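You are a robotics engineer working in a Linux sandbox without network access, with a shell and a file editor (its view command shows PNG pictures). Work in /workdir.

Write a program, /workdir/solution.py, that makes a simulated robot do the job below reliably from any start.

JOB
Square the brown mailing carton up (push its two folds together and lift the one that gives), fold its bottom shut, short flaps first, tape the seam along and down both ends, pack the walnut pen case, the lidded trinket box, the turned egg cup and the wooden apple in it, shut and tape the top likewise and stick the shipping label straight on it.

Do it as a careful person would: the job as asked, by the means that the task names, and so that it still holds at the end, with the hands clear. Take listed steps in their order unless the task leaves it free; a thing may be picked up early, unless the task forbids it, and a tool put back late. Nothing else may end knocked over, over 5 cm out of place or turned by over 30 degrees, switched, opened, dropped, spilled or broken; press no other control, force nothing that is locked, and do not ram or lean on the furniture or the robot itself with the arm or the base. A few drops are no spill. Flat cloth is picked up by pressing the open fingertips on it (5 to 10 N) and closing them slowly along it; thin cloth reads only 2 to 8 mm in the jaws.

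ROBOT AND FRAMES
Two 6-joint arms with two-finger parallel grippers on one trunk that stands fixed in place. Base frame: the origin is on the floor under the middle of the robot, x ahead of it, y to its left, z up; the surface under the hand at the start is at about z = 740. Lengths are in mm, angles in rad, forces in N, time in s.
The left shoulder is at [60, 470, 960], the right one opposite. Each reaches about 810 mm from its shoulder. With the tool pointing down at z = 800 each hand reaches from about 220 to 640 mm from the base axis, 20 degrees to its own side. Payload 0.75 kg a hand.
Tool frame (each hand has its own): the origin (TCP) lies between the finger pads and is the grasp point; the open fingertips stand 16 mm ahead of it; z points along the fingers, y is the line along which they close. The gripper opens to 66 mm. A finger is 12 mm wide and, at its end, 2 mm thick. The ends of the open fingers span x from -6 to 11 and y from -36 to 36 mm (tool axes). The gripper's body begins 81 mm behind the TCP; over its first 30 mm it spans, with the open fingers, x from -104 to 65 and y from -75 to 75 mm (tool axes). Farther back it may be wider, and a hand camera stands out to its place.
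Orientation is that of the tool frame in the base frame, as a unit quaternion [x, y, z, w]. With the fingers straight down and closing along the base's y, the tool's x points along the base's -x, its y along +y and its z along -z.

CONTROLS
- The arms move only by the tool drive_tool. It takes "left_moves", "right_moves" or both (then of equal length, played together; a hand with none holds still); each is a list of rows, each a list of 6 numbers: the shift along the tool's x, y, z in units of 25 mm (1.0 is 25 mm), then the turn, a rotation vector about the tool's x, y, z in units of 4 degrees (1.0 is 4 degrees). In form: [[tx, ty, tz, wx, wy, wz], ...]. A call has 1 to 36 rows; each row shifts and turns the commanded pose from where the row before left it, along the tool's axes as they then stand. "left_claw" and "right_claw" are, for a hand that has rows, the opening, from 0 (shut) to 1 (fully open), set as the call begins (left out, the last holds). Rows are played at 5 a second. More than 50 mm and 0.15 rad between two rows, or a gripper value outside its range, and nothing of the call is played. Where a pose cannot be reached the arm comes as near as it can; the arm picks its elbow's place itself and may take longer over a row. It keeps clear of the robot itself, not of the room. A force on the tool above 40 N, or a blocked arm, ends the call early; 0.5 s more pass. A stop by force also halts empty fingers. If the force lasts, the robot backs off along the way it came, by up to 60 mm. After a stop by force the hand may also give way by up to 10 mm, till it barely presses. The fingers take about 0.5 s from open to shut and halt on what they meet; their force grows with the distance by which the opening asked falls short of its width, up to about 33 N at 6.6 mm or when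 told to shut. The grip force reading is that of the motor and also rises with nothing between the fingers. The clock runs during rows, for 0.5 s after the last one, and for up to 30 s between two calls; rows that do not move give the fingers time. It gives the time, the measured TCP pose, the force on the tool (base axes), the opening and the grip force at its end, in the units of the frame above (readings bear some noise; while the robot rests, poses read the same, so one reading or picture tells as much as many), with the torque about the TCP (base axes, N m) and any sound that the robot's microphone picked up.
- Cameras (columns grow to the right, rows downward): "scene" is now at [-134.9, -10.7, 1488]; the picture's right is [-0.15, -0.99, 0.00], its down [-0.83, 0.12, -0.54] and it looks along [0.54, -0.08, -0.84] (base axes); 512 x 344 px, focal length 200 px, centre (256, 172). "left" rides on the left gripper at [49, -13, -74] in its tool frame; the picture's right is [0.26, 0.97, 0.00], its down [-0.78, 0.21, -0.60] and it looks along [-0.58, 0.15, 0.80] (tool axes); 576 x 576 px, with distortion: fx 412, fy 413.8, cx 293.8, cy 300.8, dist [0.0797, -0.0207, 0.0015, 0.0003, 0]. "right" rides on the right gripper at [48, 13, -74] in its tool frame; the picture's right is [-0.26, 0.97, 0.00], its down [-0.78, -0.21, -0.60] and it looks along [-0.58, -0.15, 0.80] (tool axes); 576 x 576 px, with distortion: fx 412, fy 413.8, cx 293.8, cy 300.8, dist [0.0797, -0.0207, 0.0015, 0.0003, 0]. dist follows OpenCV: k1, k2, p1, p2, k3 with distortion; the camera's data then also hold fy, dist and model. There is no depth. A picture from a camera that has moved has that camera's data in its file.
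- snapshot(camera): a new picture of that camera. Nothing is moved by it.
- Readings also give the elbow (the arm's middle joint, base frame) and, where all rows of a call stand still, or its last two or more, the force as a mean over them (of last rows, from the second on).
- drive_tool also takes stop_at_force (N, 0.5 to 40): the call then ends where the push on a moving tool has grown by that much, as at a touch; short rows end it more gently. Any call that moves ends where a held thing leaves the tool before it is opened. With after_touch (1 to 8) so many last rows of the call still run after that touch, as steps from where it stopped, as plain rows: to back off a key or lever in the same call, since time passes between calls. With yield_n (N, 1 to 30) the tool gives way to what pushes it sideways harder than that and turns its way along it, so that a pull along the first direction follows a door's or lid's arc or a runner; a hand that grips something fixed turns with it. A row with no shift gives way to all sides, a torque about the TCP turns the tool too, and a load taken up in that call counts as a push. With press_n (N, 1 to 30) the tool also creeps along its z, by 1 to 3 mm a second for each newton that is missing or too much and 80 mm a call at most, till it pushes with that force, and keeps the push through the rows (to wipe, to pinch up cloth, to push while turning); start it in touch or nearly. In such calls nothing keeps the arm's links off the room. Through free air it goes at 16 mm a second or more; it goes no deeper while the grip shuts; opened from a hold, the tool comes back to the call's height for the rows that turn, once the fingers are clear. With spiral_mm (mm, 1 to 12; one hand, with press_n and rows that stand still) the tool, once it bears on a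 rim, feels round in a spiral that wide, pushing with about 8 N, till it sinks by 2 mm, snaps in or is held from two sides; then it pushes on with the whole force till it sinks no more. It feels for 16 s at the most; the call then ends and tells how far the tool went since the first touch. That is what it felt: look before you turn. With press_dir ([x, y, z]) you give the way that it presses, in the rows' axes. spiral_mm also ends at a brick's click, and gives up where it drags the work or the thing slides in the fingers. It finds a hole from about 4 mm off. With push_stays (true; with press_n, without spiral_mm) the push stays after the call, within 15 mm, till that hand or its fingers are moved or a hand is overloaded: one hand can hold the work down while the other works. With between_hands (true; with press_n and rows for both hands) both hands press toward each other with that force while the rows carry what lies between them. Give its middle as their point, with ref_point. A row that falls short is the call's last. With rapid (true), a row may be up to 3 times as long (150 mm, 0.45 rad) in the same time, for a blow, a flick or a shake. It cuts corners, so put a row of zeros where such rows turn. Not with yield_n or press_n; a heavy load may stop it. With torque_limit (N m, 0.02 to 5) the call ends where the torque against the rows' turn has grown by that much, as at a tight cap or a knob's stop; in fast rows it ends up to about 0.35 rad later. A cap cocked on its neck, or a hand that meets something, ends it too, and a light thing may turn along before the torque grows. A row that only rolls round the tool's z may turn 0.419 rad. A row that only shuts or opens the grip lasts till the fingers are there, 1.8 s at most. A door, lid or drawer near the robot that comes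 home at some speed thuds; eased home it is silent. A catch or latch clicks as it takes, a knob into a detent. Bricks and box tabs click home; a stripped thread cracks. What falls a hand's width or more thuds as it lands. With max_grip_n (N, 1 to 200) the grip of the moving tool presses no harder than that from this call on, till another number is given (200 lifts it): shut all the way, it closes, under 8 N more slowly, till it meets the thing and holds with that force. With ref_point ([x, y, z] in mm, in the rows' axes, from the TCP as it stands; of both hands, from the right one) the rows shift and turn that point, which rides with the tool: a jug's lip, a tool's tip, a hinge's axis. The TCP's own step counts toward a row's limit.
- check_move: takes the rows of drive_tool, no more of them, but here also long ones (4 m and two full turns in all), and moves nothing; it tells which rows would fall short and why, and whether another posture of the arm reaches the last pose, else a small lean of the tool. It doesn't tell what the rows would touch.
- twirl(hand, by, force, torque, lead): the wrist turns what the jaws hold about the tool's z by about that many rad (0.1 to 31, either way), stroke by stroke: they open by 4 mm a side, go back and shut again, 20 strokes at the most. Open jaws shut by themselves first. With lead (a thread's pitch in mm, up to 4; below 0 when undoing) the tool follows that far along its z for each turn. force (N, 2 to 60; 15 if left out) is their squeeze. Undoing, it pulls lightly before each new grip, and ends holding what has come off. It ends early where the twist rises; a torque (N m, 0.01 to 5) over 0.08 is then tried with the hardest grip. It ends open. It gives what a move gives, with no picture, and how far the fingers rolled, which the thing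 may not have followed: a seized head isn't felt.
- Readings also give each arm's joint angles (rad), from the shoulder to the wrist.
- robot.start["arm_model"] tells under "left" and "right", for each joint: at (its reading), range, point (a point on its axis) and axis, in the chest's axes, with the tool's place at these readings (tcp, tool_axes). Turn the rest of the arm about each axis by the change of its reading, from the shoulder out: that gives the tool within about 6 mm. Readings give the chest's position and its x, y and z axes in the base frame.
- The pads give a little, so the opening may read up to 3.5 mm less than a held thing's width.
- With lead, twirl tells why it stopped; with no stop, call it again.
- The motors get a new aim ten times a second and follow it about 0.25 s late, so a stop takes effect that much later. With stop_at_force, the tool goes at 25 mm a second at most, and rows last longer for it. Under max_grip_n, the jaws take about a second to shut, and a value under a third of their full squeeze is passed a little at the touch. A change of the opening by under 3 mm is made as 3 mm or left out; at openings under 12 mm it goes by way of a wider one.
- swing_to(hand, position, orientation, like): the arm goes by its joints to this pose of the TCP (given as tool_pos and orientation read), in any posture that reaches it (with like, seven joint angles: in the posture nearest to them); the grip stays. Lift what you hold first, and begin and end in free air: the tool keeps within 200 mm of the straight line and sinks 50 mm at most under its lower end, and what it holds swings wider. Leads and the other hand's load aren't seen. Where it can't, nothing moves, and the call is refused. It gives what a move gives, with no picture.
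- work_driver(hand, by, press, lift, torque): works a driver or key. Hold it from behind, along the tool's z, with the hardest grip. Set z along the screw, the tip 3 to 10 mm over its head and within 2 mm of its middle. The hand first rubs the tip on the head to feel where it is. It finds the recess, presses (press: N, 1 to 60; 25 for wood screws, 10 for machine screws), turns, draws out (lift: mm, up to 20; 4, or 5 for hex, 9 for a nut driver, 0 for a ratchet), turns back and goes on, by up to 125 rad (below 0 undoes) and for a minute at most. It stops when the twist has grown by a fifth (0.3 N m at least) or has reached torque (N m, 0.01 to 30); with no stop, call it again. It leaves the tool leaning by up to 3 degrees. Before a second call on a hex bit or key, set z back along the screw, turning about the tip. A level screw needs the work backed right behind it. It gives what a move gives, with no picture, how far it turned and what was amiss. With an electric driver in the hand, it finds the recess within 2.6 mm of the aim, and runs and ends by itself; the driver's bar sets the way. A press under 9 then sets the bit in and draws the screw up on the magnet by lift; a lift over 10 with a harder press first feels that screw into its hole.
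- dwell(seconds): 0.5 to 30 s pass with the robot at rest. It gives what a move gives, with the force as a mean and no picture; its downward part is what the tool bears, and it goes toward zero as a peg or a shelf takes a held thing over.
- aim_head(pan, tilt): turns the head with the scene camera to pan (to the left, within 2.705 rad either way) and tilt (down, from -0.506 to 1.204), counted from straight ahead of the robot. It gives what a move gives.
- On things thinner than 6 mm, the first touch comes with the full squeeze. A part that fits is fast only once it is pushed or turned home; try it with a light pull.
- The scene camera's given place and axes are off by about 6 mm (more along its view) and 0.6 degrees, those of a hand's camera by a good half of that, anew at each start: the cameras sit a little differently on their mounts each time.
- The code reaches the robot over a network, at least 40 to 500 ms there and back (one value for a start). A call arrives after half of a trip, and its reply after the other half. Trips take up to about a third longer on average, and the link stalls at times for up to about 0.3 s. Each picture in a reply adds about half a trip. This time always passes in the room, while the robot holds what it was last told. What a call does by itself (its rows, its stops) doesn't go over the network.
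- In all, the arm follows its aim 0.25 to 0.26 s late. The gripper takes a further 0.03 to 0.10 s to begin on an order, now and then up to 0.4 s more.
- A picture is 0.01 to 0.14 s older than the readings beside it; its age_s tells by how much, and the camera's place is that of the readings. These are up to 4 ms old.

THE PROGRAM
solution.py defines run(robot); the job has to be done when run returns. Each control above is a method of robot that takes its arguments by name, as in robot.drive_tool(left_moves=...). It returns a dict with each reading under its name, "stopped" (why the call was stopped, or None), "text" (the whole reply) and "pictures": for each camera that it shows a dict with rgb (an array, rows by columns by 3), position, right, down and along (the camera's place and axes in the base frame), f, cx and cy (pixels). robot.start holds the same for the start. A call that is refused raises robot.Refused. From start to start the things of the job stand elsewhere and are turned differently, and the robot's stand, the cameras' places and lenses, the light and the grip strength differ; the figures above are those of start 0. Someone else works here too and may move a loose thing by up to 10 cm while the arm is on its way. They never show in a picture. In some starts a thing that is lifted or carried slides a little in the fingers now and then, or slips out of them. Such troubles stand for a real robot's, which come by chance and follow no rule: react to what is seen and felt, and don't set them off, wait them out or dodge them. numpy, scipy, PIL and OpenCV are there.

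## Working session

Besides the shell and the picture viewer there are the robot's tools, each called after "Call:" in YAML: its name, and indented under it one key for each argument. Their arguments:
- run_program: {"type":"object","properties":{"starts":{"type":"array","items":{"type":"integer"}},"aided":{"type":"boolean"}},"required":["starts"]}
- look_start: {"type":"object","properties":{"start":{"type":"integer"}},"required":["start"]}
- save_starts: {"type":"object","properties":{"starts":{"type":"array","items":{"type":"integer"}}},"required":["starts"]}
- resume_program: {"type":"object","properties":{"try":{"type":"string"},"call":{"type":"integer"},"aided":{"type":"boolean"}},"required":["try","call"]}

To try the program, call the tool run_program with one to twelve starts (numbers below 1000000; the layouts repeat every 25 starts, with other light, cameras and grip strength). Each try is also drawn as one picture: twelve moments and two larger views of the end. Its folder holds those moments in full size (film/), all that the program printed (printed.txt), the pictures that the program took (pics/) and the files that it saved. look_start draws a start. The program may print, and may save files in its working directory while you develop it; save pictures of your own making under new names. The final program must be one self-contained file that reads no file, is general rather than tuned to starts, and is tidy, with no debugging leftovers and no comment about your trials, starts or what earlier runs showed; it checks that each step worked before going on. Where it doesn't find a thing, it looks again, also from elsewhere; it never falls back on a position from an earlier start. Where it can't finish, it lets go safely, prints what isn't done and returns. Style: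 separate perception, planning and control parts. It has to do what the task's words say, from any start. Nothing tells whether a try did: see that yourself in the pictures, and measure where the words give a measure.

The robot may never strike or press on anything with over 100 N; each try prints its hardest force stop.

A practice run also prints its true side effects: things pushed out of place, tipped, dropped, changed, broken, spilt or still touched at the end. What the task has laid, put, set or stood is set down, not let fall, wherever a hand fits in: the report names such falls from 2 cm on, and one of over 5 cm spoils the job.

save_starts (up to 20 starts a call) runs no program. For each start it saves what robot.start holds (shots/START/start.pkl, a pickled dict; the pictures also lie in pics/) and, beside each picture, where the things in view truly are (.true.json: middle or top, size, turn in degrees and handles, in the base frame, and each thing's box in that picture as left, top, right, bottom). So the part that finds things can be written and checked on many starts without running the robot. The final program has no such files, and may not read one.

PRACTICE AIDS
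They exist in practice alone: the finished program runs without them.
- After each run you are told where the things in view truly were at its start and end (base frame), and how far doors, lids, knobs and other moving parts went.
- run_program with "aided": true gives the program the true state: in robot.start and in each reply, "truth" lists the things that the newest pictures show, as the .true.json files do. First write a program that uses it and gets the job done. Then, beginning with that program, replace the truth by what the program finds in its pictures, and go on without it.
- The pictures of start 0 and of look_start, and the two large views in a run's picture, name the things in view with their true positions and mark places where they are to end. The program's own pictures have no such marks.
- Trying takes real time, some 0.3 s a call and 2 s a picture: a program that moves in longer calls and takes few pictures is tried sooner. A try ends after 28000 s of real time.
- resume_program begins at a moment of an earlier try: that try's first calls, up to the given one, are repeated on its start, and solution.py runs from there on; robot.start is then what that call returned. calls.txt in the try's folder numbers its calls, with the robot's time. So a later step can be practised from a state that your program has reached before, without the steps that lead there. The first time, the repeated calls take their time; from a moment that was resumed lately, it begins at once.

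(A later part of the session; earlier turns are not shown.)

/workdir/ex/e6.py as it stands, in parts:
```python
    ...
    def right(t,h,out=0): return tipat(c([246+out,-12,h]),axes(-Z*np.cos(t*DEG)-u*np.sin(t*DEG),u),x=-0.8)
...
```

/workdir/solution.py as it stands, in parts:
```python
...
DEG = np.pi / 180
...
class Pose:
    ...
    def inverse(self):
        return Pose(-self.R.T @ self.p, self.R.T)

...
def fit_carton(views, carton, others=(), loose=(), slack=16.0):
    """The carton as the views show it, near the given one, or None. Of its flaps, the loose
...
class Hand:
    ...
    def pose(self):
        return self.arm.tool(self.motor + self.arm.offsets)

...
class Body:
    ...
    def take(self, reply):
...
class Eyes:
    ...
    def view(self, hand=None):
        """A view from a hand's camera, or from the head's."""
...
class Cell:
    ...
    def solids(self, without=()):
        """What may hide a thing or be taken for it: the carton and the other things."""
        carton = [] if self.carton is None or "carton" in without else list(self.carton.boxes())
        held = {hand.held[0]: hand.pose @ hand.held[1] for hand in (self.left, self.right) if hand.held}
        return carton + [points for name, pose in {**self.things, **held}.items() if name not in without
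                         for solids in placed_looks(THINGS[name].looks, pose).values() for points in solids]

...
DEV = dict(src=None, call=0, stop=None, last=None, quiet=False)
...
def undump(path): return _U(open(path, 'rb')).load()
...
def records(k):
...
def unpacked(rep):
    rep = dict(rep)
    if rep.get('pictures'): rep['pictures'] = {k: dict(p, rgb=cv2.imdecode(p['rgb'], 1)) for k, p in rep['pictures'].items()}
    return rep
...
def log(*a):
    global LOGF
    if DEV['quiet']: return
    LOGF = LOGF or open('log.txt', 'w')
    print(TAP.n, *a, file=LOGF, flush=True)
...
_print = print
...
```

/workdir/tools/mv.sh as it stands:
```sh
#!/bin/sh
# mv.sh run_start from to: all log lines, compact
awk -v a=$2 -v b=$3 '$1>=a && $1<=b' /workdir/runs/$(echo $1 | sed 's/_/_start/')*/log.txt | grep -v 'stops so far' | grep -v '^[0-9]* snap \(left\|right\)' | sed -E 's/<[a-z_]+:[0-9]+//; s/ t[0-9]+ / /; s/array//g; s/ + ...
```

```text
truly, at the start (base frame, mm): brown mailing carton middle [389.0, -119.0, 742.0], turned -100.0 degrees; walnut pen case middle [632.0, -67.0, 753.0], turned 45.0 degrees; brown mailing carton inside top [345.0, -112.0, 813.0], turned -100.0 degrees; lidded trinket box middle [305.0, 83.0, 761.0], turned -91.0 degrees; turned egg cup middle [392.0, 207.0, 761.0], turned 84.0 degrees; wooden apple middle [407.0, 108.0, 760.0], turned -54.0 degrees; shipping label middle [584.0, 159.0, 815.0], turned -98.0 degrees; brown mailing carton back wall middle [365.0, -257.0, 751.0], turned to 178.0 degrees (shut 90.0, open 0.0); brown mailing carton back top flap middle [451.0, -272.0, 751.0], turned to 0.0 degrees (shut 90.0, open 0.0); brown mailing carton back bottom flap middle [280.0, -242.0, 751.0], turned to 0.0 degrees (shut 90.0,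 open 0.0); brown mailing carton front top flap middle [474.0, -134.0, 742.0], turned to 0.0 degrees (shut 90.0, open 0.0); brown mailing carton left wall middle [395.0, -84.0, 748.0], turned to 2.0 degrees (shut 90.0, open 0.0); brown mailing carton left top flap middle [476.0, -98.0, 748.0], turned to 0.0 degrees (shut 90.0, open 0.0); brown mailing carton front bottom flap middle [304.0, -105.0, 742.0], turned to 0.0 degrees (shut 90.0, open 0.0); brown mailing carton left bottom flap middle [314.0, -71.0, 748.0], turned to 0.0 degrees (shut 90.0, open 0.0); red tape gun middle [489.0, -452.0, 769.0], turned 10.0 degrees
truly, at the end (base frame, mm): brown mailing carton middle [434.0, -26.0, 792.0], turned -48.0 degrees; shipping label middle [406.0, -51.0, 845.0], turned -137.0 degrees
truly, parts that move: brown mailing carton back wall turns from 90 (shut) to 0 (open) degrees: 178 at the start, 45 to 178 on the way, 90.1 at the end; brown mailing carton back top flap turns from 90 (shut) to 0 (open) degrees: 0 at the start, -121.1 to 90.3 on the way, 90.2 at the end; brown mailing carton back bottom flap turns from 90 (shut) to 0 (open) degrees: 0 at the start, -0.5 to 90.3 on the way, 89.9 at the end; brown mailing carton front top flap turns from 90 (shut) to 0 (open) degrees: 0 at the start, -117 to 90.3 on the way, 90.2 at the end; brown mailing carton left wall turns from 90 (shut) to 0 (open) degrees: 2 at the start, 2 to 135 on the way, 89.9 at the end; brown mailing carton left top flap turns from 90 (shut) to 0 (open) degrees: 0 at the start, 0 to 98.6 on the way, 89.9 at the end; brown mailing carton front bottom flap turns from 90 (shut) to 0 (open) degrees: 0 at the start, -1.3 to 90.3 on the way, 89.9 at the end; brown mailing carton left bottom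 flap turns from 90 (shut) to 0 (open) degrees: 0 at the start, 0 to 95 on the way, 89.7 at the end
Trouble with the step 'pack the apple': the apple has been moved.
failed at call 729
ended at call 1103

start 191: the program ran to its end; ended at 2359 s after 1186 calls; force stops 0; side effects: none; picture: runs/097_start191/film.png
truly, at the start (base frame, mm): walnut pen case middle [620.0, -185.0, 753.0], turned 36.0 degrees; brown mailing carton inside top [360.0, -250.0, 813.0], turned -90.0 degrees; lidded trinket box middle [301.0, -90.0, 761.0], turned 109.0 degrees; turned egg cup middle [335.0, 2.0, 761.0], turned -83.0 degrees; wooden apple middle [488.0, -67.0, 760.0], turned -130.0 degrees; shipping label middle [598.0, -20.0, 815.0], turned -90.0 degrees; brown mailing carton back wall middle [405.0, -390.0, 751.0], turned to 178.0 degrees (shut 90.0, open 0.0); brown mailing carton back top flap middle [491.0, -390.0, 751.0], turned to 0.0 degrees (shut 90.0, open 0.0); brown mailing carton back bottom flap middle [319.0, -390.0, 751.0], turned to 0.0 degrees (shut 90.0, open 0.0); vane hub middle [650.0, 465.0, 753.0], turned -90.0 degrees; brown mailing carton front top flap middle [491.0, -250.0, 742.0], turned to 0.0 degrees (shut 90.0, open 0.0); brown mailing carton left wall middle [405.0, -215.0, 748.0], turned to 2.0 degrees (shut 90.0, open 0.0); brown mailing carton left top flap middle [487.0, -215.0, 748.0], turned to 0.0 degrees (shut 90.0, open 0.0); brown mailing carton front bottom flap middle [319.0, -250.0, 742.0], turned to 0.0 degrees (shut 90.0, open 0.0); brown mailing carton left bottom flap middle [322.0, -215.0, 748.0], turned to 0.0 degrees (shut 90.0, open 0.0); red tape gun middle [434.0, -626.0, 769.0], turned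 10.0 degrees
truly, at the end (base frame, mm): brown mailing carton middle [335.0, -129.0, 792.0], turned 135.0 degrees; shipping label middle [411.0, -51.0, 845.0], turned -133.0 degrees
truly, parts that move: brown mailing carton back wall turns from 90 (shut) to 0 (open) degrees: 178 at the start, 45 to 178 on the way, 89.9 at the end; brown mailing carton back top flap turns from 90 (shut) to 0 (open) degrees: 0 at the start, -121.2 to 90.3 on the way, 90.2 at the end; brown mailing carton back bottom flap turns from 90 (shut) to 0 (open) degrees: 0 at the start, -1.2 to 90.3 on the way, 90 at the end; brown mailing carton front top flap turns from 90 (shut) to 0 (open) degrees: 0 at the start, -117.7 to 90.3 on the way, 90.1 at the end; brown mailing carton left wall turns from 90 (shut) to 0 (open) degrees: 2 at the start, 2 to 135 on the way, 90.1 at the end; brown mailing carton left top flap turns from 90 (shut) to 0 (open) degrees: 0 at the start, 0 to 99.4 on the way, 89.9 at the end; brown mailing carton front bottom flap turns from 90 (shut) to 0 (open) degrees: 0 at the start, -1.3 to 90.3 on the way, 89.9 at the end; brown mailing carton left bottom flap turns from 90 (shut) to 0 (open) degrees: 0 at the start, 0 to 97 on the way, 89.7 at the end
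Trouble with the step 'tape the top': the tape isn't on all of the seam.
failed at call 919
ended at call 1186

start 192: the program ran to its end; ended at 2632 s after 1612 calls; force stops 0; side effects: none; picture: runs/097_start192/film.png
truly, at the start (base frame, mm): brown mailing carton middle [425.0, -132.0, 742.0], turned -93.0 degrees; walnut pen case middle [590.0, -140.0, 753.0], turned 91.0 degrees; brown mailing carton inside top [380.0, -129.0, 813.0], turned -93.0 degrees; lidded trinket box middle [410.0, 57.0, 761.0], turned -61.0 degrees; turned egg cup middle [675.0, -163.0, 761.0], turned -79.0 degrees; wooden apple middle [311.0, 50.0, 760.0], turned -69.0 degrees; shipping label middle [618.0, 109.0, 815.0], turned -107.0 degrees; brown mailing carton back wall middle [416.0, -272.0, 751.0], turned to 178.0 degrees (shut 90.0, open 0.0); brown mailing carton back top flap middle [502.0, -277.0, 751.0], turned to 0.0 degrees (shut 90.0, open 0.0); brown mailing carton back bottom flap middle [330.0, -266.0, 751.0], turned to 0.0 degrees (shut 90.0, open 0.0); brown mailing carton left bottom flap middle [345.0, -92.0, 748.0], turned to 0.0 degrees (shut 90.0, open 0.0); brown mailing carton front top flap middle [511.0, -137.0, 742.0], turned to 0.0 degrees (shut 90.0, open 0.0); brown mailing carton left wall middle [427.0, -97.0, 748.0], turned to 2.0 degrees (shut 90.0, open 0.0); brown mailing carton left top flap middle [509.0, -102.0, 748.0], turned to 0.0 degrees (shut 90.0, open 0.0); brown mailing carton front bottom flap middle [339.0, -127.0, 742.0], turned to 0.0 degrees (shut 90.0, open 0.0); red tape gun middle [493.0, -553.0, 769.0], turned 10.0 degrees
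truly, at the end (base frame, mm): brown mailing carton middle [430.0, -51.0, 792.0], turned -41.0 degrees; walnut pen case middle [376.0, -114.0, 761.0], turned 138.0 degrees; lidded trinket box middle [410.0, -76.0, 765.0], turned 49.0 degrees; turned egg cup middle [402.0, -137.0, 795.0], turned -2.0 degrees; shipping label middle [618.0, 109.0, 815.0], turned -107.0 degrees; brown mailing carton back top flap middle [336.0, -171.0, 879.0], turned to -14.8 degrees (shut 90.0, open 0.0)
truly, parts that move: brown mailing carton back wall turns from 90 (shut) to 0 (open) degrees: 178 at the start, 45 to 178 on the way, 92.8 at the end; brown mailing carton back top flap turns from 90 (shut) to 0 (open) degrees: 0 at the start, -120.3 to 7.4 on the way, -14.8 at the end; brown mailing carton back bottom flap turns from 90 (shut) to 0 (open) degrees: 0 at the start, -2.1 to 90.3 on the way, 89.6 at the end; brown mailing carton left bottom flap turns from 90 (shut) to 0 (open) degrees: 0 at the start, -0.1 to 97.6 on the way, 89.7 at the end; brown mailing carton front top flap turns from 90 (shut) to 0 (open) degrees: 0 at the start, -116.3 to 13.3 on the way, -4.9 at the end; brown mailing carton left wall turns from 90 (shut) to 0 (open) degrees: 2 at the start, 2 to 135 on the way, 87.2 at the end; brown mailing carton left top flap turns from 90 (shut) to 0 (open) degrees: 0 at the start, 0 to 104.5 on the way, 75.6 at the end; brown mailing carton front bottom flap turns from 90 (shut) to 0 (open) degrees: 0 at the start, -2.7 to 90.3 on the way, 89.6 at the end
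Trouble with the step 'fold the top shut': a hand is held up.
failed at call 818
Trouble with the step 'fold the top shut': a hand is held up.
failed at call 931
Trouble with the step 'fold the top shut': a hand is held up.
failed at call 1047
Trouble with the step 'fold the top shut': a hand is held up.
failed at call 1156
Trouble with the step 'fold the top shut': a hand is held up.
failed at call 1264
Trouble with the step 'fold the top shut': a hand is held up.
failed at call 1377
Trouble with the step 'fold the top shut': a hand is held up.
failed at call 1488
Trouble with the step 'fold the top shut': a hand is held up.
failed at call 1598
Not done from fold the top shut call 1612

start 193: the program ran to its end; ended at 2111 s after 1084 calls; force stops 0; side effects: none; picture: runs/097_start193/film.png
truly, at the start (base frame, mm): brown mailing carton middle [372.0, -154.0, 742.0], turned -108.0 degrees; walnut pen case middle [578.0, 10.0, 753.0], turned 63.0 degrees; brown mailing carton inside top [329.0, -140.0, 813.0], turned -108.0 degrees; lidded trinket box middle [295.0, 116.0, 761.0], turned 170.0 degrees; turned egg cup middle [403.0, 114.0, 761.0], turned 11.0 degrees; wooden apple middle [284.0, 212.0, 760.0], turned -164.0 degrees; shipping label middle [487.0, 171.0, 815.0], turned -96.0 degrees; brown mailing carton left wall middle [383.0, -121.0, 748.0], turned to 2.0 degrees (shut 90.0, open 0.0); brown mailing carton back wall middle [327.0, -287.0, 751.0], turned to 178.0 degrees (shut 90.0, open 0.0); brown mailing carton front top flap middle [453.0, -181.0, 742.0], turned to 0.0 degrees (shut 90.0, open 0.0); brown mailing carton left top flap middle [461.0, -147.0, 748.0], turned to 0.0 degrees (shut 90.0, open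 0.0); brown mailing carton back top flap middle [409.0, -314.0, 751.0], turned to 0.0 degrees (shut 90.0, open 0.0); brown mailing carton front bottom flap middle [290.0, -127.0, 742.0], turned to 0.0 degrees (shut 90.0, open 0.0); brown mailing carton left bottom flap middle [304.0, -95.0, 748.0], turned to 0.0 degrees (shut 90.0, open 0.0); brown mailing carton back bottom flap middle [245.0, -259.0, 751.0], turned to 0.0 degrees (shut 90.0, open 0.0); red tape gun middle [410.0, -478.0, 769.0], turned 9.0 degrees
truly, at the end (base frame, mm): brown mailing carton middle [426.0, -18.0, 792.0], turned -47.0 degrees; shipping label middle [398.0, -42.0, 845.0], turned -137.0 degrees; red tape gun middle [410.0, -479.0, 769.0], turned 8.0 degrees
truly, parts that move: brown mailing carton left wall turns from 90 (shut) to 0 (open) degrees: 2 at the start, 2 to 135 on the way, 90.4 at the end; brown mailing carton back wall turns from 90 (shut) to 0 (open) degrees: 178 at the start, 45 to 178 on the way, 89.6 at the end; brown mailing carton front top flap turns from 90 (shut) to 0 (open) degrees: 0 at the start, -118.2 to 90.3 on the way, 90.2 at the end; brown mailing carton left top flap turns from 90 (shut) to 0 (open) degrees: 0 at the start, 0 to 97.5 on the way, 89.9 at the end; brown mailing carton back top flap turns from 90 (shut) to 0 (open) degrees: 0 at the start, -120.9 to 90.4 on the way, 90.2 at the end; brown mailing carton front bottom flap turns from 90 (shut) to 0 (open) degrees: 0 at the start, -1.3 to 90.3 on the way, 90 at the end; brown mailing carton left bottom flap turns from 90 (shut) to 0 (open) degrees: 0 at the start, -0.1 to 95.9 on the way, 89.7 at the end; brown mailing carton back bottom flap turns from 90 (shut) to 0 (open) degrees: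 0 at the start, -0.7 to 90.3 on the way, 90 at the end
Trouble with the step 'pack the pen case': a move was stopped (stopped in row 3 (right hand): the held thing left the tool; the commanded pose is now the measured one).
failed at call 606
ended at call 1084

start 194: the program ran to its end; ended at 2546 s after 1705 calls; force stops 0; side effects: none; picture: runs/097_start194/film.png
truly, at the start (base frame, mm): brown mailing carton middle [468.0, -26.0, 742.0], turned -82.0 degrees; walnut pen case middle [675.0, -151.0, 753.0], turned -90.0 degrees; brown mailing carton inside top [424.0, -32.0, 813.0], turned -82.0 degrees; lidded trinket box middle [318.0, 168.0, 761.0], turned 63.0 degrees; turned egg cup middle [423.0, 127.0, 761.0], turned -4.0 degrees; wooden apple middle [432.0, 204.0, 760.0], turned -64.0 degrees; shipping label middle [649.0, 173.0, 815.0], turned -88.0 degrees; brown mailing carton left bottom flap middle [382.0, -3.0, 748.0], turned to 0.0 degrees (shut 90.0, open 0.0); brown mailing carton left wall middle [464.0, 8.0, 748.0], turned to 2.0 degrees (shut 90.0, open 0.0); brown mailing carton front bottom flap middle [383.0, -38.0, 742.0], turned to 0.0 degrees (shut 90.0, open 0.0); brown mailing carton left top flap middle [545.0, 19.0, 748.0], turned to 0.0 degrees (shut 90.0, open 0.0); brown mailing carton front top flap middle [554.0, -15.0, 742.0], turned to 0.0 degrees (shut 90.0, open 0.0); brown mailing carton back bottom flap middle [401.0, -177.0, 751.0], turned to 0.0 degrees (shut 90.0, open 0.0); label feeder middle [682.0, 174.0, 777.0], turned -88.0 degrees; brown mailing carton back wall middle [487.0, -165.0, 751.0], turned to 178.0 degrees (shut 90.0, open 0.0); brown mailing carton back top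 flap middle [573.0, -154.0, 751.0], turned to 0.0 degrees (shut 90.0, open 0.0)
truly, at the end (base frame, mm): brown mailing carton middle [432.0, -54.0, 792.0], turned -37.0 degrees; lidded trinket box middle [412.0, -76.0, 765.0], turned -123.0 degrees; turned egg cup middle [410.0, -141.0, 795.0], turned -15.0 degrees; shipping label middle [649.0, 173.0, 815.0], turned -88.0 degrees; brown mailing carton back top flap middle [347.0, -179.0, 878.0], turned to -13.9 degrees (shut 90.0, open 0.0)
truly, parts that move: brown mailing carton left bottom flap turns from 90 (shut) to 0 (open) degrees: 0 at the start, -0.3 to 99.7 on the way, 89.7 at the end; brown mailing carton left wall turns from 90 (shut) to 0 (open) degrees: 2 at the start, 2 to 135 on the way, 87.2 at the end; brown mailing carton front bottom flap turns from 90 (shut) to 0 (open) degrees: 0 at the start, 0 to 90.3 on the way, 89.7 at the end; brown mailing carton left top flap turns from 90 (shut) to 0 (open) degrees: 0 at the start, 0 to 107.1 on the way, 90.8 at the end; brown mailing carton front top flap turns from 90 (shut) to 0 (open) degrees: 0 at the start, -116.9 to 13.7 on the way, -4.5 at the end; brown mailing carton back bottom flap turns from 90 (shut) to 0 (open) degrees: 0 at the start, 0 to 90.3 on the way, 89.7 at the end; brown mailing carton back wall turns from 90 (shut) to 0 (open) degrees: 178 at the start, 45 to 178 on the way, 92.8 at the end; brown mailing carton back top flap turns from 90 (shut) to 0 (open) degrees: 0 at the start, -121.5 to 9.5 on the way, -13.9 at the end
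Trouble with the step 'fold the top shut': a hand is held up.
failed at call 919
Trouble with the step 'fold the top shut': a hand is held up.
failed at call 1028
Trouble with the step 'fold the top shut': a hand is held up.
failed at call 1141
Trouble with the step 'fold the top shut': a hand is held up.
failed at call 1246
Trouble with the step 'fold the top shut': a hand is held up.
failed at call 1358
Trouble with the step 'fold the top shut': a hand is held up.
failed at call 1468
Trouble with the step 'fold the top shut': a hand is held up.
failed at call 1580
Trouble with the step 'fold the top shut': a hand is held up.
failed at call 1691
Not done from fold the top shut call 1705

start 183: the program ran to its end; ended at 2314 s after 1563 calls; force stops 0; side effects: none; picture: runs/097_start183/film.png
truly, at the start (base frame, mm): brown mailing carton middle [381.0, -166.0, 742.0], turned -73.0 degrees; walnut pen case middle [608.0, -129.0, 753.0], turned -177.0 degrees; brown mailing carton inside top [338.0, -179.0, 813.0], turned -73.0 degrees; lidded trinket box middle [348.0, 94.0, 761.0], turned 77.0 degrees; turned egg cup middle [297.0, 12.0, 761.0], turned -122.0 degrees; wooden apple middle [465.0, 20.0, 760.0], turned 117.0 degrees; shipping label middle [610.0, 31.0, 815.0], turned -84.0 degrees; brown mailing carton back wall middle [421.0, -300.0, 751.0], turned to 178.0 degrees (shut 90.0, open 0.0); brown mailing carton left wall middle [371.0, -132.0, 748.0], turned to 2.0 degrees (shut 90.0, open 0.0); brown mailing carton back bottom flap middle [339.0, -325.0, 751.0], turned to 0.0 degrees (shut 90.0, open 0.0); brown mailing carton front bottom flap middle [298.0, -191.0, 742.0], turned to 0.0 degrees (shut 90.0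, open 0.0); brown mailing carton left bottom flap middle [292.0, -156.0, 748.0], turned to 0.0 degrees (shut 90.0, open 0.0); brown mailing carton back top flap middle [504.0, -275.0, 751.0], turned to 0.0 degrees (shut 90.0, open 0.0); brown mailing carton front top flap middle [464.0, -141.0, 742.0], turned to 0.0 degrees (shut 90.0, open 0.0); brown mailing carton left top flap middle [450.0, -109.0, 748.0], turned to 0.0 degrees (shut 90.0, open 0.0); red tape gun middle [425.0, -500.0, 769.0], turned 13.0 degrees
truly, at the end (base frame, mm): brown mailing carton middle [422.0, -55.0, 792.0], turned -39.0 degrees; lidded trinket box middle [402.0, -78.0, 765.0], turned 82.0 degrees; turned egg cup middle [400.0, -143.0, 795.0], turned 123.0 degrees; wooden apple middle [349.0, -93.0, 794.0], turned 90.0 degrees; shipping label middle [610.0, 31.0, 815.0], turned -84.0 degrees; brown mailing carton back top flap middle [332.0, -178.0, 878.0], turned to -15.3 degrees (shut 90.0, open 0.0); red tape gun middle [425.0, -501.0, 769.0], turned 13.0 degrees
truly, parts that move: brown mailing carton back wall turns from 90 (shut) to 0 (open) degrees: 178 at the start, 45 to 178 on the way, 92.8 at the end; brown mailing carton left wall turns from 90 (shut) to 0 (open) degrees: 2 at the start, 2 to 135 on the way, 87.2 at the end; brown mailing carton back bottom flap turns from 90 (shut) to 0 (open) degrees: 0 at the start, 0 to 90.3 on the way, 89.6 at the end; brown mailing carton front bottom flap turns from 90 (shut) to 0 (open) degrees: 0 at the start, 0 to 90.3 on the way, 89.6 at the end; brown mailing carton left bottom flap turns from 90 (shut) to 0 (open) degrees: 0 at the start, -0.6 to 94.5 on the way, 89.7 at the end; brown mailing carton back top flap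 turns from 90 (shut) to 0 (open) degrees: 0 at the start, -121.8 to 8.1 on the way, -15.3 at the end; brown mailing carton front top flap turns from 90 (shut) to 0 (open) degrees: 0 at the start, -116.2 to 14 on the way, -4 at the end; brown mailing carton left top flap turns from 90 (shut) to 0 (open) degrees: 0 at the start, 0 to 104.9 on the way, 90.7 at the end
Trouble with the step 'fold the top shut': a hand is held up.
failed at call 777
Trouble with the step 'fold the top shut': a hand is held up.
failed at call 886
Trouble with the step 'fold the top shut': a hand is held up.
failed at call 995
Trouble with the step 'fold the top shut': a hand is held up.
failed at call 1109
Trouble with the step 'fold the top shut': a hand is held up.
failed at call 1222
Trouble with the step 'fold the top shut': a hand is held up.
failed at call 1328
Trouble with the step 'fold the top shut': a hand is held up.
failed at call 1436
Trouble with the step 'fold the top shut': a hand is held up.
failed at call 1549
Not done from fold the top shut call 1563
```

```bash
cd /workdir; for d in runs/097_*; do echo "== $d"; grep -E "TRACK (FAILED )?wedge|snap (scene|right)|WAY pinch the long" $d/log.txt | grep -B2 -E "TRACK (FAILED )?wedge|WAY pinch" | awk '/snap scene/{s=""; for(i=4;i<=NF;i++) if($i ~ /^[lr][tb]f/ && $i !~ /=(90|0|-0)$/) s=s" "$i; last=s} /TRACK/{e=$0; sub(/.*err/,"",e); sub(/spread.*/,"",e); if($3=="FAILED") e="FAILED"; printf "%s%s%s;", $1,last,e} /WAY pinch/{print " ->",last}' | head -3 | cut -c1-330; done
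```

```text
== runs/097_start183
283 lbf=93 rbf=89 [-2.2  0.2  0.8] ;290 lbf=94 rbf=99 [-2.4 -0.2  0.8] ; ->  lbf=94 rbf=100
744 ltf=94 rtf=52 [-2.2  1.4  0.2] ;751 ltf=104 rtf=63 [-1.7 -0.2  0.2] ;758 ltf=103 rtf=59 [-1.4  0.2  0.2] ;763 ltf=102 rtf=59 [-1.5  0.   0.2] ; ->  ltf=100 rtf=59
854 ltf=92 rtf=53 [-2.3  0.5 -0. ] ;861 ltf=104 rtf=65 [-2.3 -0.5 -0.1] ;867 ltf=100 rtf=60 [-1.5 -0.4 -0.1] ;872 ltf=100 rtf=61 [-2.1 -0.2 -0.1] ; ->  ltf=100 rtf=61
== runs/097_start184
310 lbf=91 rbf=89 [-0.7 -0.1  0.8] ;318 lbf=92 rbf=102 [ 0.9 -0.9  0.8] ;323 lbf=93 rbf=102 [ 0.3 -0.7  0.8] ;328 lbf=93 rbf=102 [ 0.1 -0.4  0.8] ; ->  lbf=92 rbf=101
818 ltf=93 rtf=91 [ 0.9 -0.6  0.2] ;825 ltf=97 rtf=100 [-0.  -0.   0.2] ; ->  ltf=98 rtf=101
== runs/097_start185
334 lbf=93 rbf=52 [-1.9 -0.2  0.8] ;341 lbf=103 rbf=64 [-2.  -0.4  0.8] ;348 lbf=101 rbf=62 [-1.8 -0.5  0.8] ;353 lbf=101 rbf=61 [-1.5 -0.4  0.8] ; ->  lbf=100 rbf=61
458 rbf=89FAILED;511 lbf=91 rbf=89 [17.  -1.4  0.8] ;519 lbf=92 rbf=103 [-3.1  1.   0.8] ;527 lbf=93 rbf=100FAILED;608 lbf=91FAILED;661 lbf=92 rbf=75FAILED;710 lbf=92 rbf=75FAILED;761 lbf=91 rbf=60 [-2.6 -0.2  0.8] ;768 lbf=103 rbf=73 [-1.5 -0.3  0.8] ;774 lbf=103 rbf=73 [1.3 1.2 0.8] ;780 lbf=102 rbf=67 [1.5 1.4 0.8] ; ->  lbf=
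873 lbf=92 ltf=-1 rbf=61 [-1.7  0.3  0.8] ;880 lbf=103 ltf=-1 rbf=73 [-1.1 -0.1  0.8] ;886 lbf=98 ltf=-1 rbf=69 [-0.4  0.2  0.8] ;892 lbf=100 ltf=-1 rbf=71 [-0.4  0.4  0.8] ; ->  lbf=100 rbf=71
== runs/097_start186
296 lbf=93 ltf=1 [1.1 1.6 0.8] ;303 lbf=94 ltf=1 rbf=101 [0.9 1.4 0.8] ; ->  lbf=94 rbf=101
875 ltf=94 rtf=89 [-0.6  1.8  0.2] ;882 ltf=97 rtf=100 [-0.   1.4  0.2] ; ->  ltf=98 rtf=100
== runs/097_start187
356 lbf=91 rbf=91 [-1.2  2.4 -0.2] ;363 lbf=94 rbf=104 [ 0.2  3.8 -1.2] ;368 lbf=94 rbf=102 [-0.4  3.3 -1.2] ; ->  lbf=95 rbf=101
1144 ltf=52 rtf=92 [-3.4  2.8  0.2] ;1151 ltf=64 rtf=103 [-3.8  2.3 -0.1] ;1156 ltf=61 rtf=101 [-3.6  2.  -0.1] ;1161 ltf=60 rtf=101 [-3.4  1.9 -0.1] ; ->  ltf=60 rtf=101
1258 ltf=53 rtf=92 [-3.8  2.  -0. ] ;1265 ltf=64 rtf=104 [-4.   1.2 -0.1] ;1271 ltf=59 rtf=101 [-3.8  0.7 -0.1] ;1277 ltf=53 rtf=102 [-3.2  0.6 -0.1] ; ->  ltf=53 rtf=102
== runs/097_start188
365 lbf=92 rbf=91 [-0.7  1.   0.8] ;372 lbf=95 rbf=102 [-1.1  1.   0.8] ;377 lbf=95 rbf=102 [-1.1  1.   0.8] ;382 lbf=96 rbf=102 [-1.3  1.   0.8] ; ->  lbf=94 rbf=102
850 ltf=93 rtf=51 [-0.2  1.2  0.2] ;857 ltf=105 rtf=63 [-0.1  0.9  0.2] ;863 ltf=101 rtf=60 [0.4 0.7 0.2] ;868 ltf=101 rtf=60 [-0.2  0.9  0.2] ; ->  ltf=101 rtf=60
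965 ltf=92 rtf=86 [ 0.2  1.  -0. ] ;972 ltf=101 rtf=97 [ 0.3  0.6 -0.1] ; ->  ltf=102 rtf=97
== runs/097_start189
347 lbf=92 rbf=93FAILED;397 lbf=92 rbf=92FAILED;447 lbf=91 rbf=92FAILED;498 lbf=92 rbf=92FAILED;547 lbf=91 rbf=92FAILED;599 lbf=91 rbf=92FAILED;651 lbf=91 rbf=92FAILED;700 lbf=92 rbf=92 [ 1.3  1.9 -0.7] ;707 lbf=97 rbf=100FAILED;
== runs/097_start190
367 lbf=93 rbf=91 [0.2 1.7 0.8] ;375 lbf=95 rbf=102 [0.4 0.6 0.8] ; ->  lbf=95 rbf=102
844 ltf=93 rtf=92 [-2.1  1.3  0.2] ;852 ltf=98 rtf=100 [-1.6  1.4  0.2] ;858 ltf=98 rtf=100 [-1.1  1.3  0.2] ;863 ltf=98 rtf=96 [-0.7  0.9  0.2] ; ->  ltf=99 rtf=95
== runs/097_start191
282 lbf=93 [-0.9  1.2  0.8] ;290 lbf=97 rbf=98 [-0.5 -0.1  0.8] ; ->  lbf=97 rbf=98
729 ltf=93 rtf=91 [-3.5  0.4  0.2] ;737 ltf=98 rtf=99 [-3.5  0.1  0.2] ;743 ltf=98 rtf=99 [-2.8 -0.5  0.2] ; ->  ltf=98 rtf=99
== runs/097_start192
309 lbf=94 [-1.8  0.4  0.8] ;317 lbf=97 rbf=97 [-1.2  0.8  0.8] ; ->  lbf=98 rbf=96
783 ltf=94 rtf=52 [-1.2  1.   0.2] ;790 ltf=102 rtf=64 [-0.6  1.   0.2] ;796 ltf=102 rtf=60 [-1.4  1.3  0.2] ;801 ltf=102 rtf=61 [-1.7  1.2  0.2] ; ->  ltf=100 rtf=60
900 ltf=92 rtf=53 [-1.5  0.8 -0. ] ;907 ltf=102 rtf=64 [-1.8  0.3 -0.1] ;912 ltf=100 rtf=61 [-1.4  0.2 -0.1] ;917 ltf=100 rtf=61 [-1.4  0.6 -0.1] ; ->  ltf=100 rtf=61
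== runs/097_start193
283 lbf=93 [ 1.2 -0.3  0.8] ;291 lbf=96 rbf=101 [0.7 0.4 0.8] ; ->  lbf=96 rbf=101
817 ltf=92 rtf=91 [-2.3  1.1  0.2] ;825 ltf=98 rtf=100 [-1.6  1.   0.2] ;831 ltf=97 rtf=100 [-1.8  0.8  0.2] ;836 ltf=97 rtf=96 [-1.8  0.8  0.2] ; ->  ltf=97 rtf=96
== runs/097_start194
414 lbf=94 [-1.1  0.   0.8] ;421 lbf=99 rbf=96 [-0.9 -0.2  0.8] ; ->  lbf=99 rbf=97
886 ltf=93 rtf=51 [-1.2  1.   0.2] ;893 ltf=104 rtf=62 [-1.5  0.7  0.2] ;899 ltf=102 rtf=59 [-1.4  0.4  0.2] ;904 ltf=102 rtf=59 [-1.6  0.9  0.2] ; ->  ltf=102 rtf=59
995 ltf=93 rtf=53 [-1.3  0.4 -0. ] ;1002 ltf=104 rtf=64 [-1.7  0.4 -0.1] ;1008 ltf=101 rtf=61 [-1.4  0.2 -0.1] ;1013 ltf=101 rtf=61 [-1.6  0.6 -0.1] ; ->  ltf=101 rtf=61
```

```bash
cd /workdir && tools/mv.sh 097_183 728 762 | cut -c1-190
```

```text
728 trace:2091| l [320 -36 883] lag [-1 1 -1] F [-2 4 5] push [1 -1 -3] gap 0| r [409 -132 906] lag [-1 1 0] F [8 1 2] push [-4 2 -2] gap 65
729 trace:2091| l [321 -35 879] lag [-0 -0 -0] F [-2 4 5] push [1 -0 -4] gap 0| r [400 -122 901] lag [3 -4 -0] F [7 1 2] push [-4 2 -2] gap 65
730 trace:2091| l [323 -37 874] lag [-1 0 0] F [-2 3 4] push [1 -0 -4] gap 0| r [396 -119 896] lag [2 -2 -1] F [7 2 2] push [-3 1 -2] gap 65
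731 trace:2091| l [324 -38 870] lag [-1 -0 -0] F [-2 2 6] push [0 -0 -4] gap 0| r [393 -116 890] lag [1 -1 -1] F [7 2 1] push [-3 1 -3] gap 65
732 trace:2091| l [324 -38 866] lag [-1 -0 -0] F [0 -2 4] push [0 -0 -4] gap 0| r [389 -112 882] lag [1 -0 -0] F [5 1 3] push [-2 1 -4] gap 65
733 trace:2091| l [324 -38 861] lag [-1 -0 0] F [1 0 5] push [0 -0 -5] gap 0| r [386 -109 870] lag [2 -0 3] F [1 -1 4] push [-2 1 -5] gap 65
734 trace:2091| l [324 -38 856] lag [-1 -0 0] F [2 -2 5] push [0 -0 -4] gap 0| r [384 -107 864] lag [1 0 1] F [0 0 5] push [-1 1 -2] gap 65
735 trace:2091| l [323 -38 851] lag [-0 -0 0] F [0 1 4] push [-0 -0 -4] gap 0| r [381 -104 856] lag [1 0 1] F [0 -3 4] push [-0 1 -1] gap 65
736 trace:2091| l [323 -38 849] lag [-0 -0 0] F [2 -1 4] push [-0 -0 -4] gap 0| r [381 -102 854] lag [0 -1 0] F [-1 -2 3] push [-0 2 -0] gap 65
737 trace:2091| l [323 -37 849] lag [0 -0 1] F [2 0 4] push [-0 -0 -3] gap 0| r [381 -102 853] lag [0 -1 1] F [0 -1 3] push [0 1 -0] gap 65
738 trace:2091| r [380 -99 854] lag [-1 -0 0] F [-4 -5 2] push [0 1 0] gap 65
739 trace:2091| r [377 -96 855] lag [-1 -0 0] F [-2 -3 1] push [-0 1 0] gap 65
740 trace:2091| r [375 -94 855] lag [-1 0 0] F [0 -3 2] push [-1 0 0] gap 65
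741 trace:2091| r [369 -89 854] lag [4 -5 0] F [-2 -2 0] push [-2 0 0] gap 65
742 wedge_flaps:2822| r [372 -91 855] lag [1 -2 0] F [-1 0 2] push [-0 0 0] gap 65
743 snap scene btf=-15 bw=90 fbf=90 ftf=-13 ltf=94 lw=90 rbf=90 rtf=52 rw=90
744 TRACK wedge_flaps:2823 [385 -82 792] yaw -48 lean 90 [-11 98 -13 98] err [-2 1 0] spread 0 yaw -0 0s
745 trace:2091| r [371 -90 851] lag [1 -3 -1] F [-1 2 2] push [0 -1 0] gap 65
746 trace:2091| r [369 -89 849] lag [2 -3 -2] F [0 4 6] push [0 -2 -0] gap 65
747 trace:2091| r [368 -90 845] lag [2 -2 -3] F [-2 4 6] push [0 -3 -1] gap 65
748 trace:2091| r [371 -94 842] lag [-0 1 -0] F [-2 2 6] push [0 -3 -3] gap 65
749 wedge_flaps:2822| r [370 -94 840] lag [0 1 1] F [-1 0 4] push [0 -0 -3] gap 65
750 snap scene bbf=90 btf=-15 bw=90 fbf=90 ftf=-13 lbf=90 ltf=104 lw=90 rtf=63
751 TRACK wedge_flaps:2823 [390 -91 792] yaw -48 lean 90 [-11 98 -13 98] err [-1 -0 0] spread 1 yaw 0 0s
752 trace:2091| r [370 -94 842] lag [2 -2 -0] F [3 5 -1] push [0 0 -2] gap 65
753 trace:2091| r [370 -95 844] lag [3 -4 -2] F [4 6 1] push [0 0 -2] gap 65
754 trace:2091| r [370 -96 844] lag [4 -5 -2] F [3 8 1] push [1 -1 -4] gap 65
755 trace:2091| r [370 -96 845] lag [4 -5 -2] F [-1 6 2] push [1 -2 -5] gap 65
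756 wedge_flaps:2822| r [370 -96 845] lag [4 -5 -3] F [2 5 1] push [0 -0 -5] gap 65
757 snap scene bbf=90 btf=-15 bw=90 fbf=90 ftf=-13 lbf=90 ltf=103 lw=90 rtf=59
758 TRACK wedge_flaps:2823 [390 -91 792] yaw -48 lean 90 [-11 98 -13 98] err [-1 0 0] spread 0 yaw -0 0s
759 trace:2091| r [370 -97 845] lag [5 -5 -2] F [-1 4 2] push [0 -1 -7] gap 65
760 trace:2091| r [370 -97 845] lag [5 -5 -3] F [-1 6 3] push [1 -2 -9] gap 65
761 wedge_flaps:2822| r [370 -97 845] lag [5 -4 -3] F [1 5 3] push [0 -0 -9] gap 65
762 snap scene bbf=90 btf=-15 bw=90 fbf=90 ftf=-13 lbf=90 ltf=102 lw=90 rtf=59
```

```bash
cd /workdir && sed -n '/^def fit_carton/,/^def find_carton/p' src/34_finding.py; cat tmp/a6.py | head -20; tools/mv.sh 097_187 1116 1138 | cut -c1-75; python3 tools/snaps.py 0.8 2 97_189:346 97_189:347
```

```text
def fit_carton(views, carton, others=(), loose=(), slack=16.0):
    """The carton as the views show it, near the given one, or None. Of its flaps, the loose
    ones may stand at other angles, and so may its walls as long as neither end is shut."""

    def changed(x):
        flaps = carton.flaps.copy()
        flaps[0, list(loose)] = x[4:]
        return Carton(Pose([*x[:2], carton.pose.p[2]], rz(x[2]) @ carton.pose.R), x[3], flaps).resting()

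    start = np.r_[carton.pose.p[:2], 0, carton.lean, carton.flaps[0, list(loose)]]
    shears = carton.lean > 2 * FLAT_LEAN and carton.flaps[:, 0].max() < 80 * DEG
    spread = [slack, slack, 0.15, 0.008 * slack if shears else 1e-6] + [0.3] * len(loose)

    def fit(start):
        return fit_outlines(views, lambda x: {"card": list(changed(x).boxes())}, start, spread, slack, others)

    best = fit(start)
    for k in range(4, len(start)):
        other = max((fit(np.r_[best[0][:k], angle * DEG, best[0][k + 1:]]) for angle in range(88, -89, -22)),
                    key=lambda each: each[2])
        best = other if other[2] > best[2] + 0.025 else best
    x, error, found = best
    return changed(x) if found > 0.55 and max(error[:2]) < 4 else None


def find_carton(view, shapes, others=()):
src=open('solution.py').read().replace("    merit, pose = max(finds","    DBG and _print([(round(float(m),2),p and p.p[:2].round().tolist()) for m,p in finds[1:]])\n    merit, pose = max(finds"); DBG=1
exec(src); DEV['quiet']=True; TAP=None; log=lambda *a:None
R=records('92_172'); job=undump(glob.glob('runs/092_start172/ck_10*')[0])[1]; cell=job.cell
def view_of(cell,n):
    rep=unpacked(R[n][2]); cam=R[n][1]['camera']
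    class Rb:
        def snapshot(s,camera): return rep
    cell.body.robot=Rb()
    k=max(m for m in R if m<n and R[m][0]!='snapshot')
    cell.body.take(R[k][2])
    return cell.eyes.view(cell.body.hands.get(cam))
ims=[]
for n in (628,630,632,634,636):
    v=view_of(cell,n); T=THINGS['egg cup']
    _print(n,find_on_table(v,T.looks,0,None,cell.solids(['egg cup'])),find_on_table(v,T.looks,0,cell.things['egg cup'],cell.solids(['egg cup'])))
    l=np.clip(v.likeness('pale')*100+128,0,255).astype(np.uint8)
    ims.append(cv2.resize(np.vstack([v.rgb[:,:,::-1],cv2.cvtColor(l,cv2.COLOR_GRAY2BGR)]),None,fx=.55,fy=.55))
cv2.imwrite('tmp/m.png',np.hstack(ims))
1116 begin:2200| l [274 12 892] lag [0 0 -0] F [-1 2 1] gap 0
1117 settle:2110| r [467 -198 920] lag [-0 0 0] F [6 3 -2] gap 66
1118 trace:2091| l [280 6 894] lag [-0 0 0] F [0 3 1] push [-0 0 0] gap 0| 
1119 trace:2091| l [285 1 896] lag [-0 0 0] F [-1 2 0] push [-0 0 0] gap 0|
1120 trace:2091| l [290 -4 897] lag [-0 0 0] F [-2 4 0] push [-0 1 0] gap 0
1121 trace:2091| l [292 -9 896] lag [2 0 1] F [-2 5 1] push [-0 1 0] gap 0|
1122 trace:2091| l [295 -13 895] lag [3 0 0] F [-4 6 2] push [-0 1 1] gap 0
1123 trace:2091| l [301 -18 896] lag [1 0 -1] F [-4 5 2] push [0 0 1] gap 0
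1124 trace:2091| l [306 -21 893] lag [0 -0 -0] F [-5 6 2] push [1 0 0] gap 
1125 trace:2091| l [309 -25 891] lag [0 0 -0] F [-4 5 3] push [1 0 0] gap 0
1126 trace:2091| l [312 -28 889] lag [-0 0 -1] F [-3 5 3] push [1 0 -0] gap
1127 trace:2091| l [315 -31 887] lag [-0 0 -2] F [-4 3 5] push [1 0 -1] gap
1128 trace:2091| l [317 -34 884] lag [-0 0 -2] F [-2 3 6] push [0 1 -2] gap
1129 trace:2091| l [319 -34 878] lag [-1 0 -0] F [-2 2 5] push [0 1 -4] gap
1130 trace:2091| l [320 -35 874] lag [-1 -0 -0] F [-2 1 6] push [0 1 -4] ga
1131 trace:2091| l [321 -36 871] lag [-1 -0 -0] F [-1 1 6] push [-0 1 -4] g
1132 trace:2091| l [322 -36 865] lag [-1 -1 1] F [0 -1 5] push [-0 1 -5] ga
1133 trace:2091| l [322 -36 860] lag [-1 -1 1] F [1 0 5] push [-0 1 -4] gap
1134 trace:2091| l [322 -36 856] lag [-1 -1 1] F [2 -1 5] push [-0 1 -3] ga
1135 trace:2091| l [320 -37 851] lag [0 -0 0] F [2 0 5] push [-1 0 -2] gap 
1136 trace:2091| l [320 -37 849] lag [-0 -0 0] F [1 1 5] push [-0 0 -2] gap
1137 trace:2091| l [320 -37 849] lag [0 -0 0] F [1 0 4] push [-0 0 -1] gap 
1138 trace:2091| r [377 -97 854] lag [-1 -0 0] F [-3 -4 2] push [0 1 -1] ga
```

View /workdir/tmp/m.png

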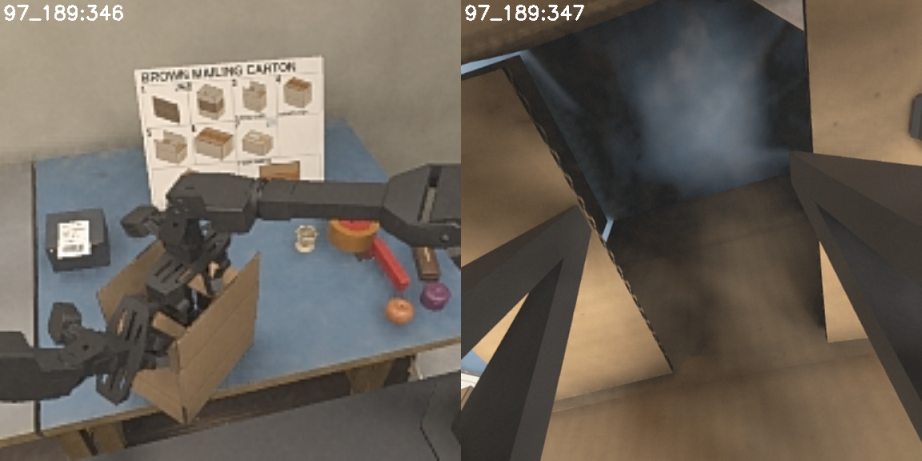

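```bash
cd /workdir && cat > tmp/b6.py <<'E'
exec(open('solution.py').read()); DEV['quiet']=True; TAP=None; log=lambda *a:None
import re
def view_of(cell,n):
    rep=unpacked(R[n][2]); cam=R[n][1]['camera']
    class Rb:
        def snapshot(s,camera): return rep
    cell.body.robot=Rb()
    k=max(m for m in R if m<n and R[m][0]!='snapshot')
    cell.body.take(R[k][2])
    return cell.eyes.view(cell.body.hands.get(cam))
for d in sorted(glob.glob('runs/097_*')):
    s=d.split('start')[1]; R=records('97_'+s); L=open(d+'/log.txt').read().split('\n'); out=[]
    for ck in glob.glob(d+'/ck_04*')+glob.glob(d+'/ck_4*')+glob.glob(d+'/ck_14*'):
        n0,job=undump(ck)[:2]; cell=job.cell; c0=cell.carton; c0.flaps[0,1::2]=98*DEG
        ns=[int(l.split()[0])-1 for l in L if 'TRACK' in l and 'wedge' in l and n0<int(l.split()[0])<n0+55][:3]
        for n in ns:
            v=view_of(cell,n); c=fit_carton([v],c0,cell.solids(['carton']))
            a=dict(re.findall(r'(\w+)=(-?\d+)',next(l for l in L if l.startswith('%d snap'%n)))); k='t' if c0.pose.p[2]<820 else 'b'
            out.append('%s %s/%s off %s drag %s'%(k,a.get('l%sf'%k),a.get('r%sf'%k),c and round(c.pose.inverse()(cell.right.pose.p)[0],1),c and round(c0.pose.inverse()(c.pose.p)[0])))
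    _print(s,' | '.join(out))
E
ls runs/097_start189/; python3 tmp/b6.py
```

```text
calls.txt
ck_00_0000.pkl
ck_01_0042.pkl
ck_02_0238.pkl
ck_03_0290.pkl
ck_04_0309.pkl
film
film.png
log.txt
parent.json
pics
printed.txt
rec.pkl
solution.pyTraceback (most recent call last):
  File "/workdir/tmp/b6.py", line 15, in <module>
    ns=[int(l.split()[0])-1 for l in L if 'TRACK' in l and 'wedge' in l and n0<int(l.split()[0])<n0+55][:3]
                                                                            ^^^^^^^^^^^^^^^^^^^^^^^^^^
TypeError: '<' not supported between instances of 'str' and 'int'
```

```bash
cd /workdir && sed -i "s/n0,job=undump(ck)\[:2\]/n0,job=int(ck[-8:-4]),undump(ck)[1]/" tmp/b6.py && python3 tmp/b6.py
```

```text
183 b 93/89 off 2.1 drag -5 | b 94/99 off 0.8 drag -5 | t 94/52 off -2.0 drag -3 | t 104/63 off -11.4 drag 7 | t 103/59 off -9.1 drag 7
184 b 91/89 off 2.9 drag -7 | b 92/102 off 3.1 drag -8 | b 93/102 off 2.6 drag -7 | t 93/91 off 2.6 drag -4 | t 97/100 off 1.9 drag -7
185 b 93/52 off -3.3 drag -4 | b 103/64 off -10.1 drag 9 | b 101/62 off -9.4 drag 9
186 b 93/90 off 3.0 drag -5 | b 94/101 off 2.1 drag -6 | t 94/89 off 3.4 drag -6 | t 97/100 off 1.7 drag -6
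187 b 91/91 off 4.4 drag -7 | b 94/104 off 1.9 drag -7 | b 94/102 off 0.0 drag -8 | t 52/92 off -0.3 drag -6 | t 64/103 off -7.3 drag -3 | t 61/101 off -6.9 drag 0
188 b 92/91 off 1.2 drag -3 | b 95/102 off 2.7 drag -4 | b 95/102 off 2.1 drag -4 | t 93/51 off -3.5 drag -1 | t 105/63 off -11.4 drag 7 | t 101/60 off -10.1 drag 8
189 b 92/93 off 2.3 drag -5
190 b 93/91 off 7.3 drag -9 | b 95/102 off 3.9 drag -10 | t 93/92 off 4.8 drag -7 | t 98/100 off 2.8 drag -14 | t 98/100 off 2.0 drag -15
191 b 93/90 off 9.7 drag -11 | b 97/98 off 1.1 drag -15 | t 93/91 off 6.2 drag -10 | t 98/99 off 3.1 drag -17 | t 98/99 off 2.1 drag -16
192 b 94/90 off 3.6 drag -5 | b 97/97 off 0.4 drag -4 | t 94/52 off -2.2 drag -4 | t 102/64 off -10.1 drag 3 | t 102/60 off -9.0 drag 3
193 b 93/90 off 9.0 drag -10 | b 96/101 off 3.6 drag -11 | t 92/91 off 8.4 drag -9 | t 98/100 off 2.8 drag -15 | t 97/100 off 2.6 drag -16
194 b 94/90 off 5.1 drag -6 | b 99/96 off -1.4 drag -6 | t 93/51 off -2.7 drag -4 | t 104/62 off -9.9 drag 1 | t 102/59 off -8.9 drag 2
```

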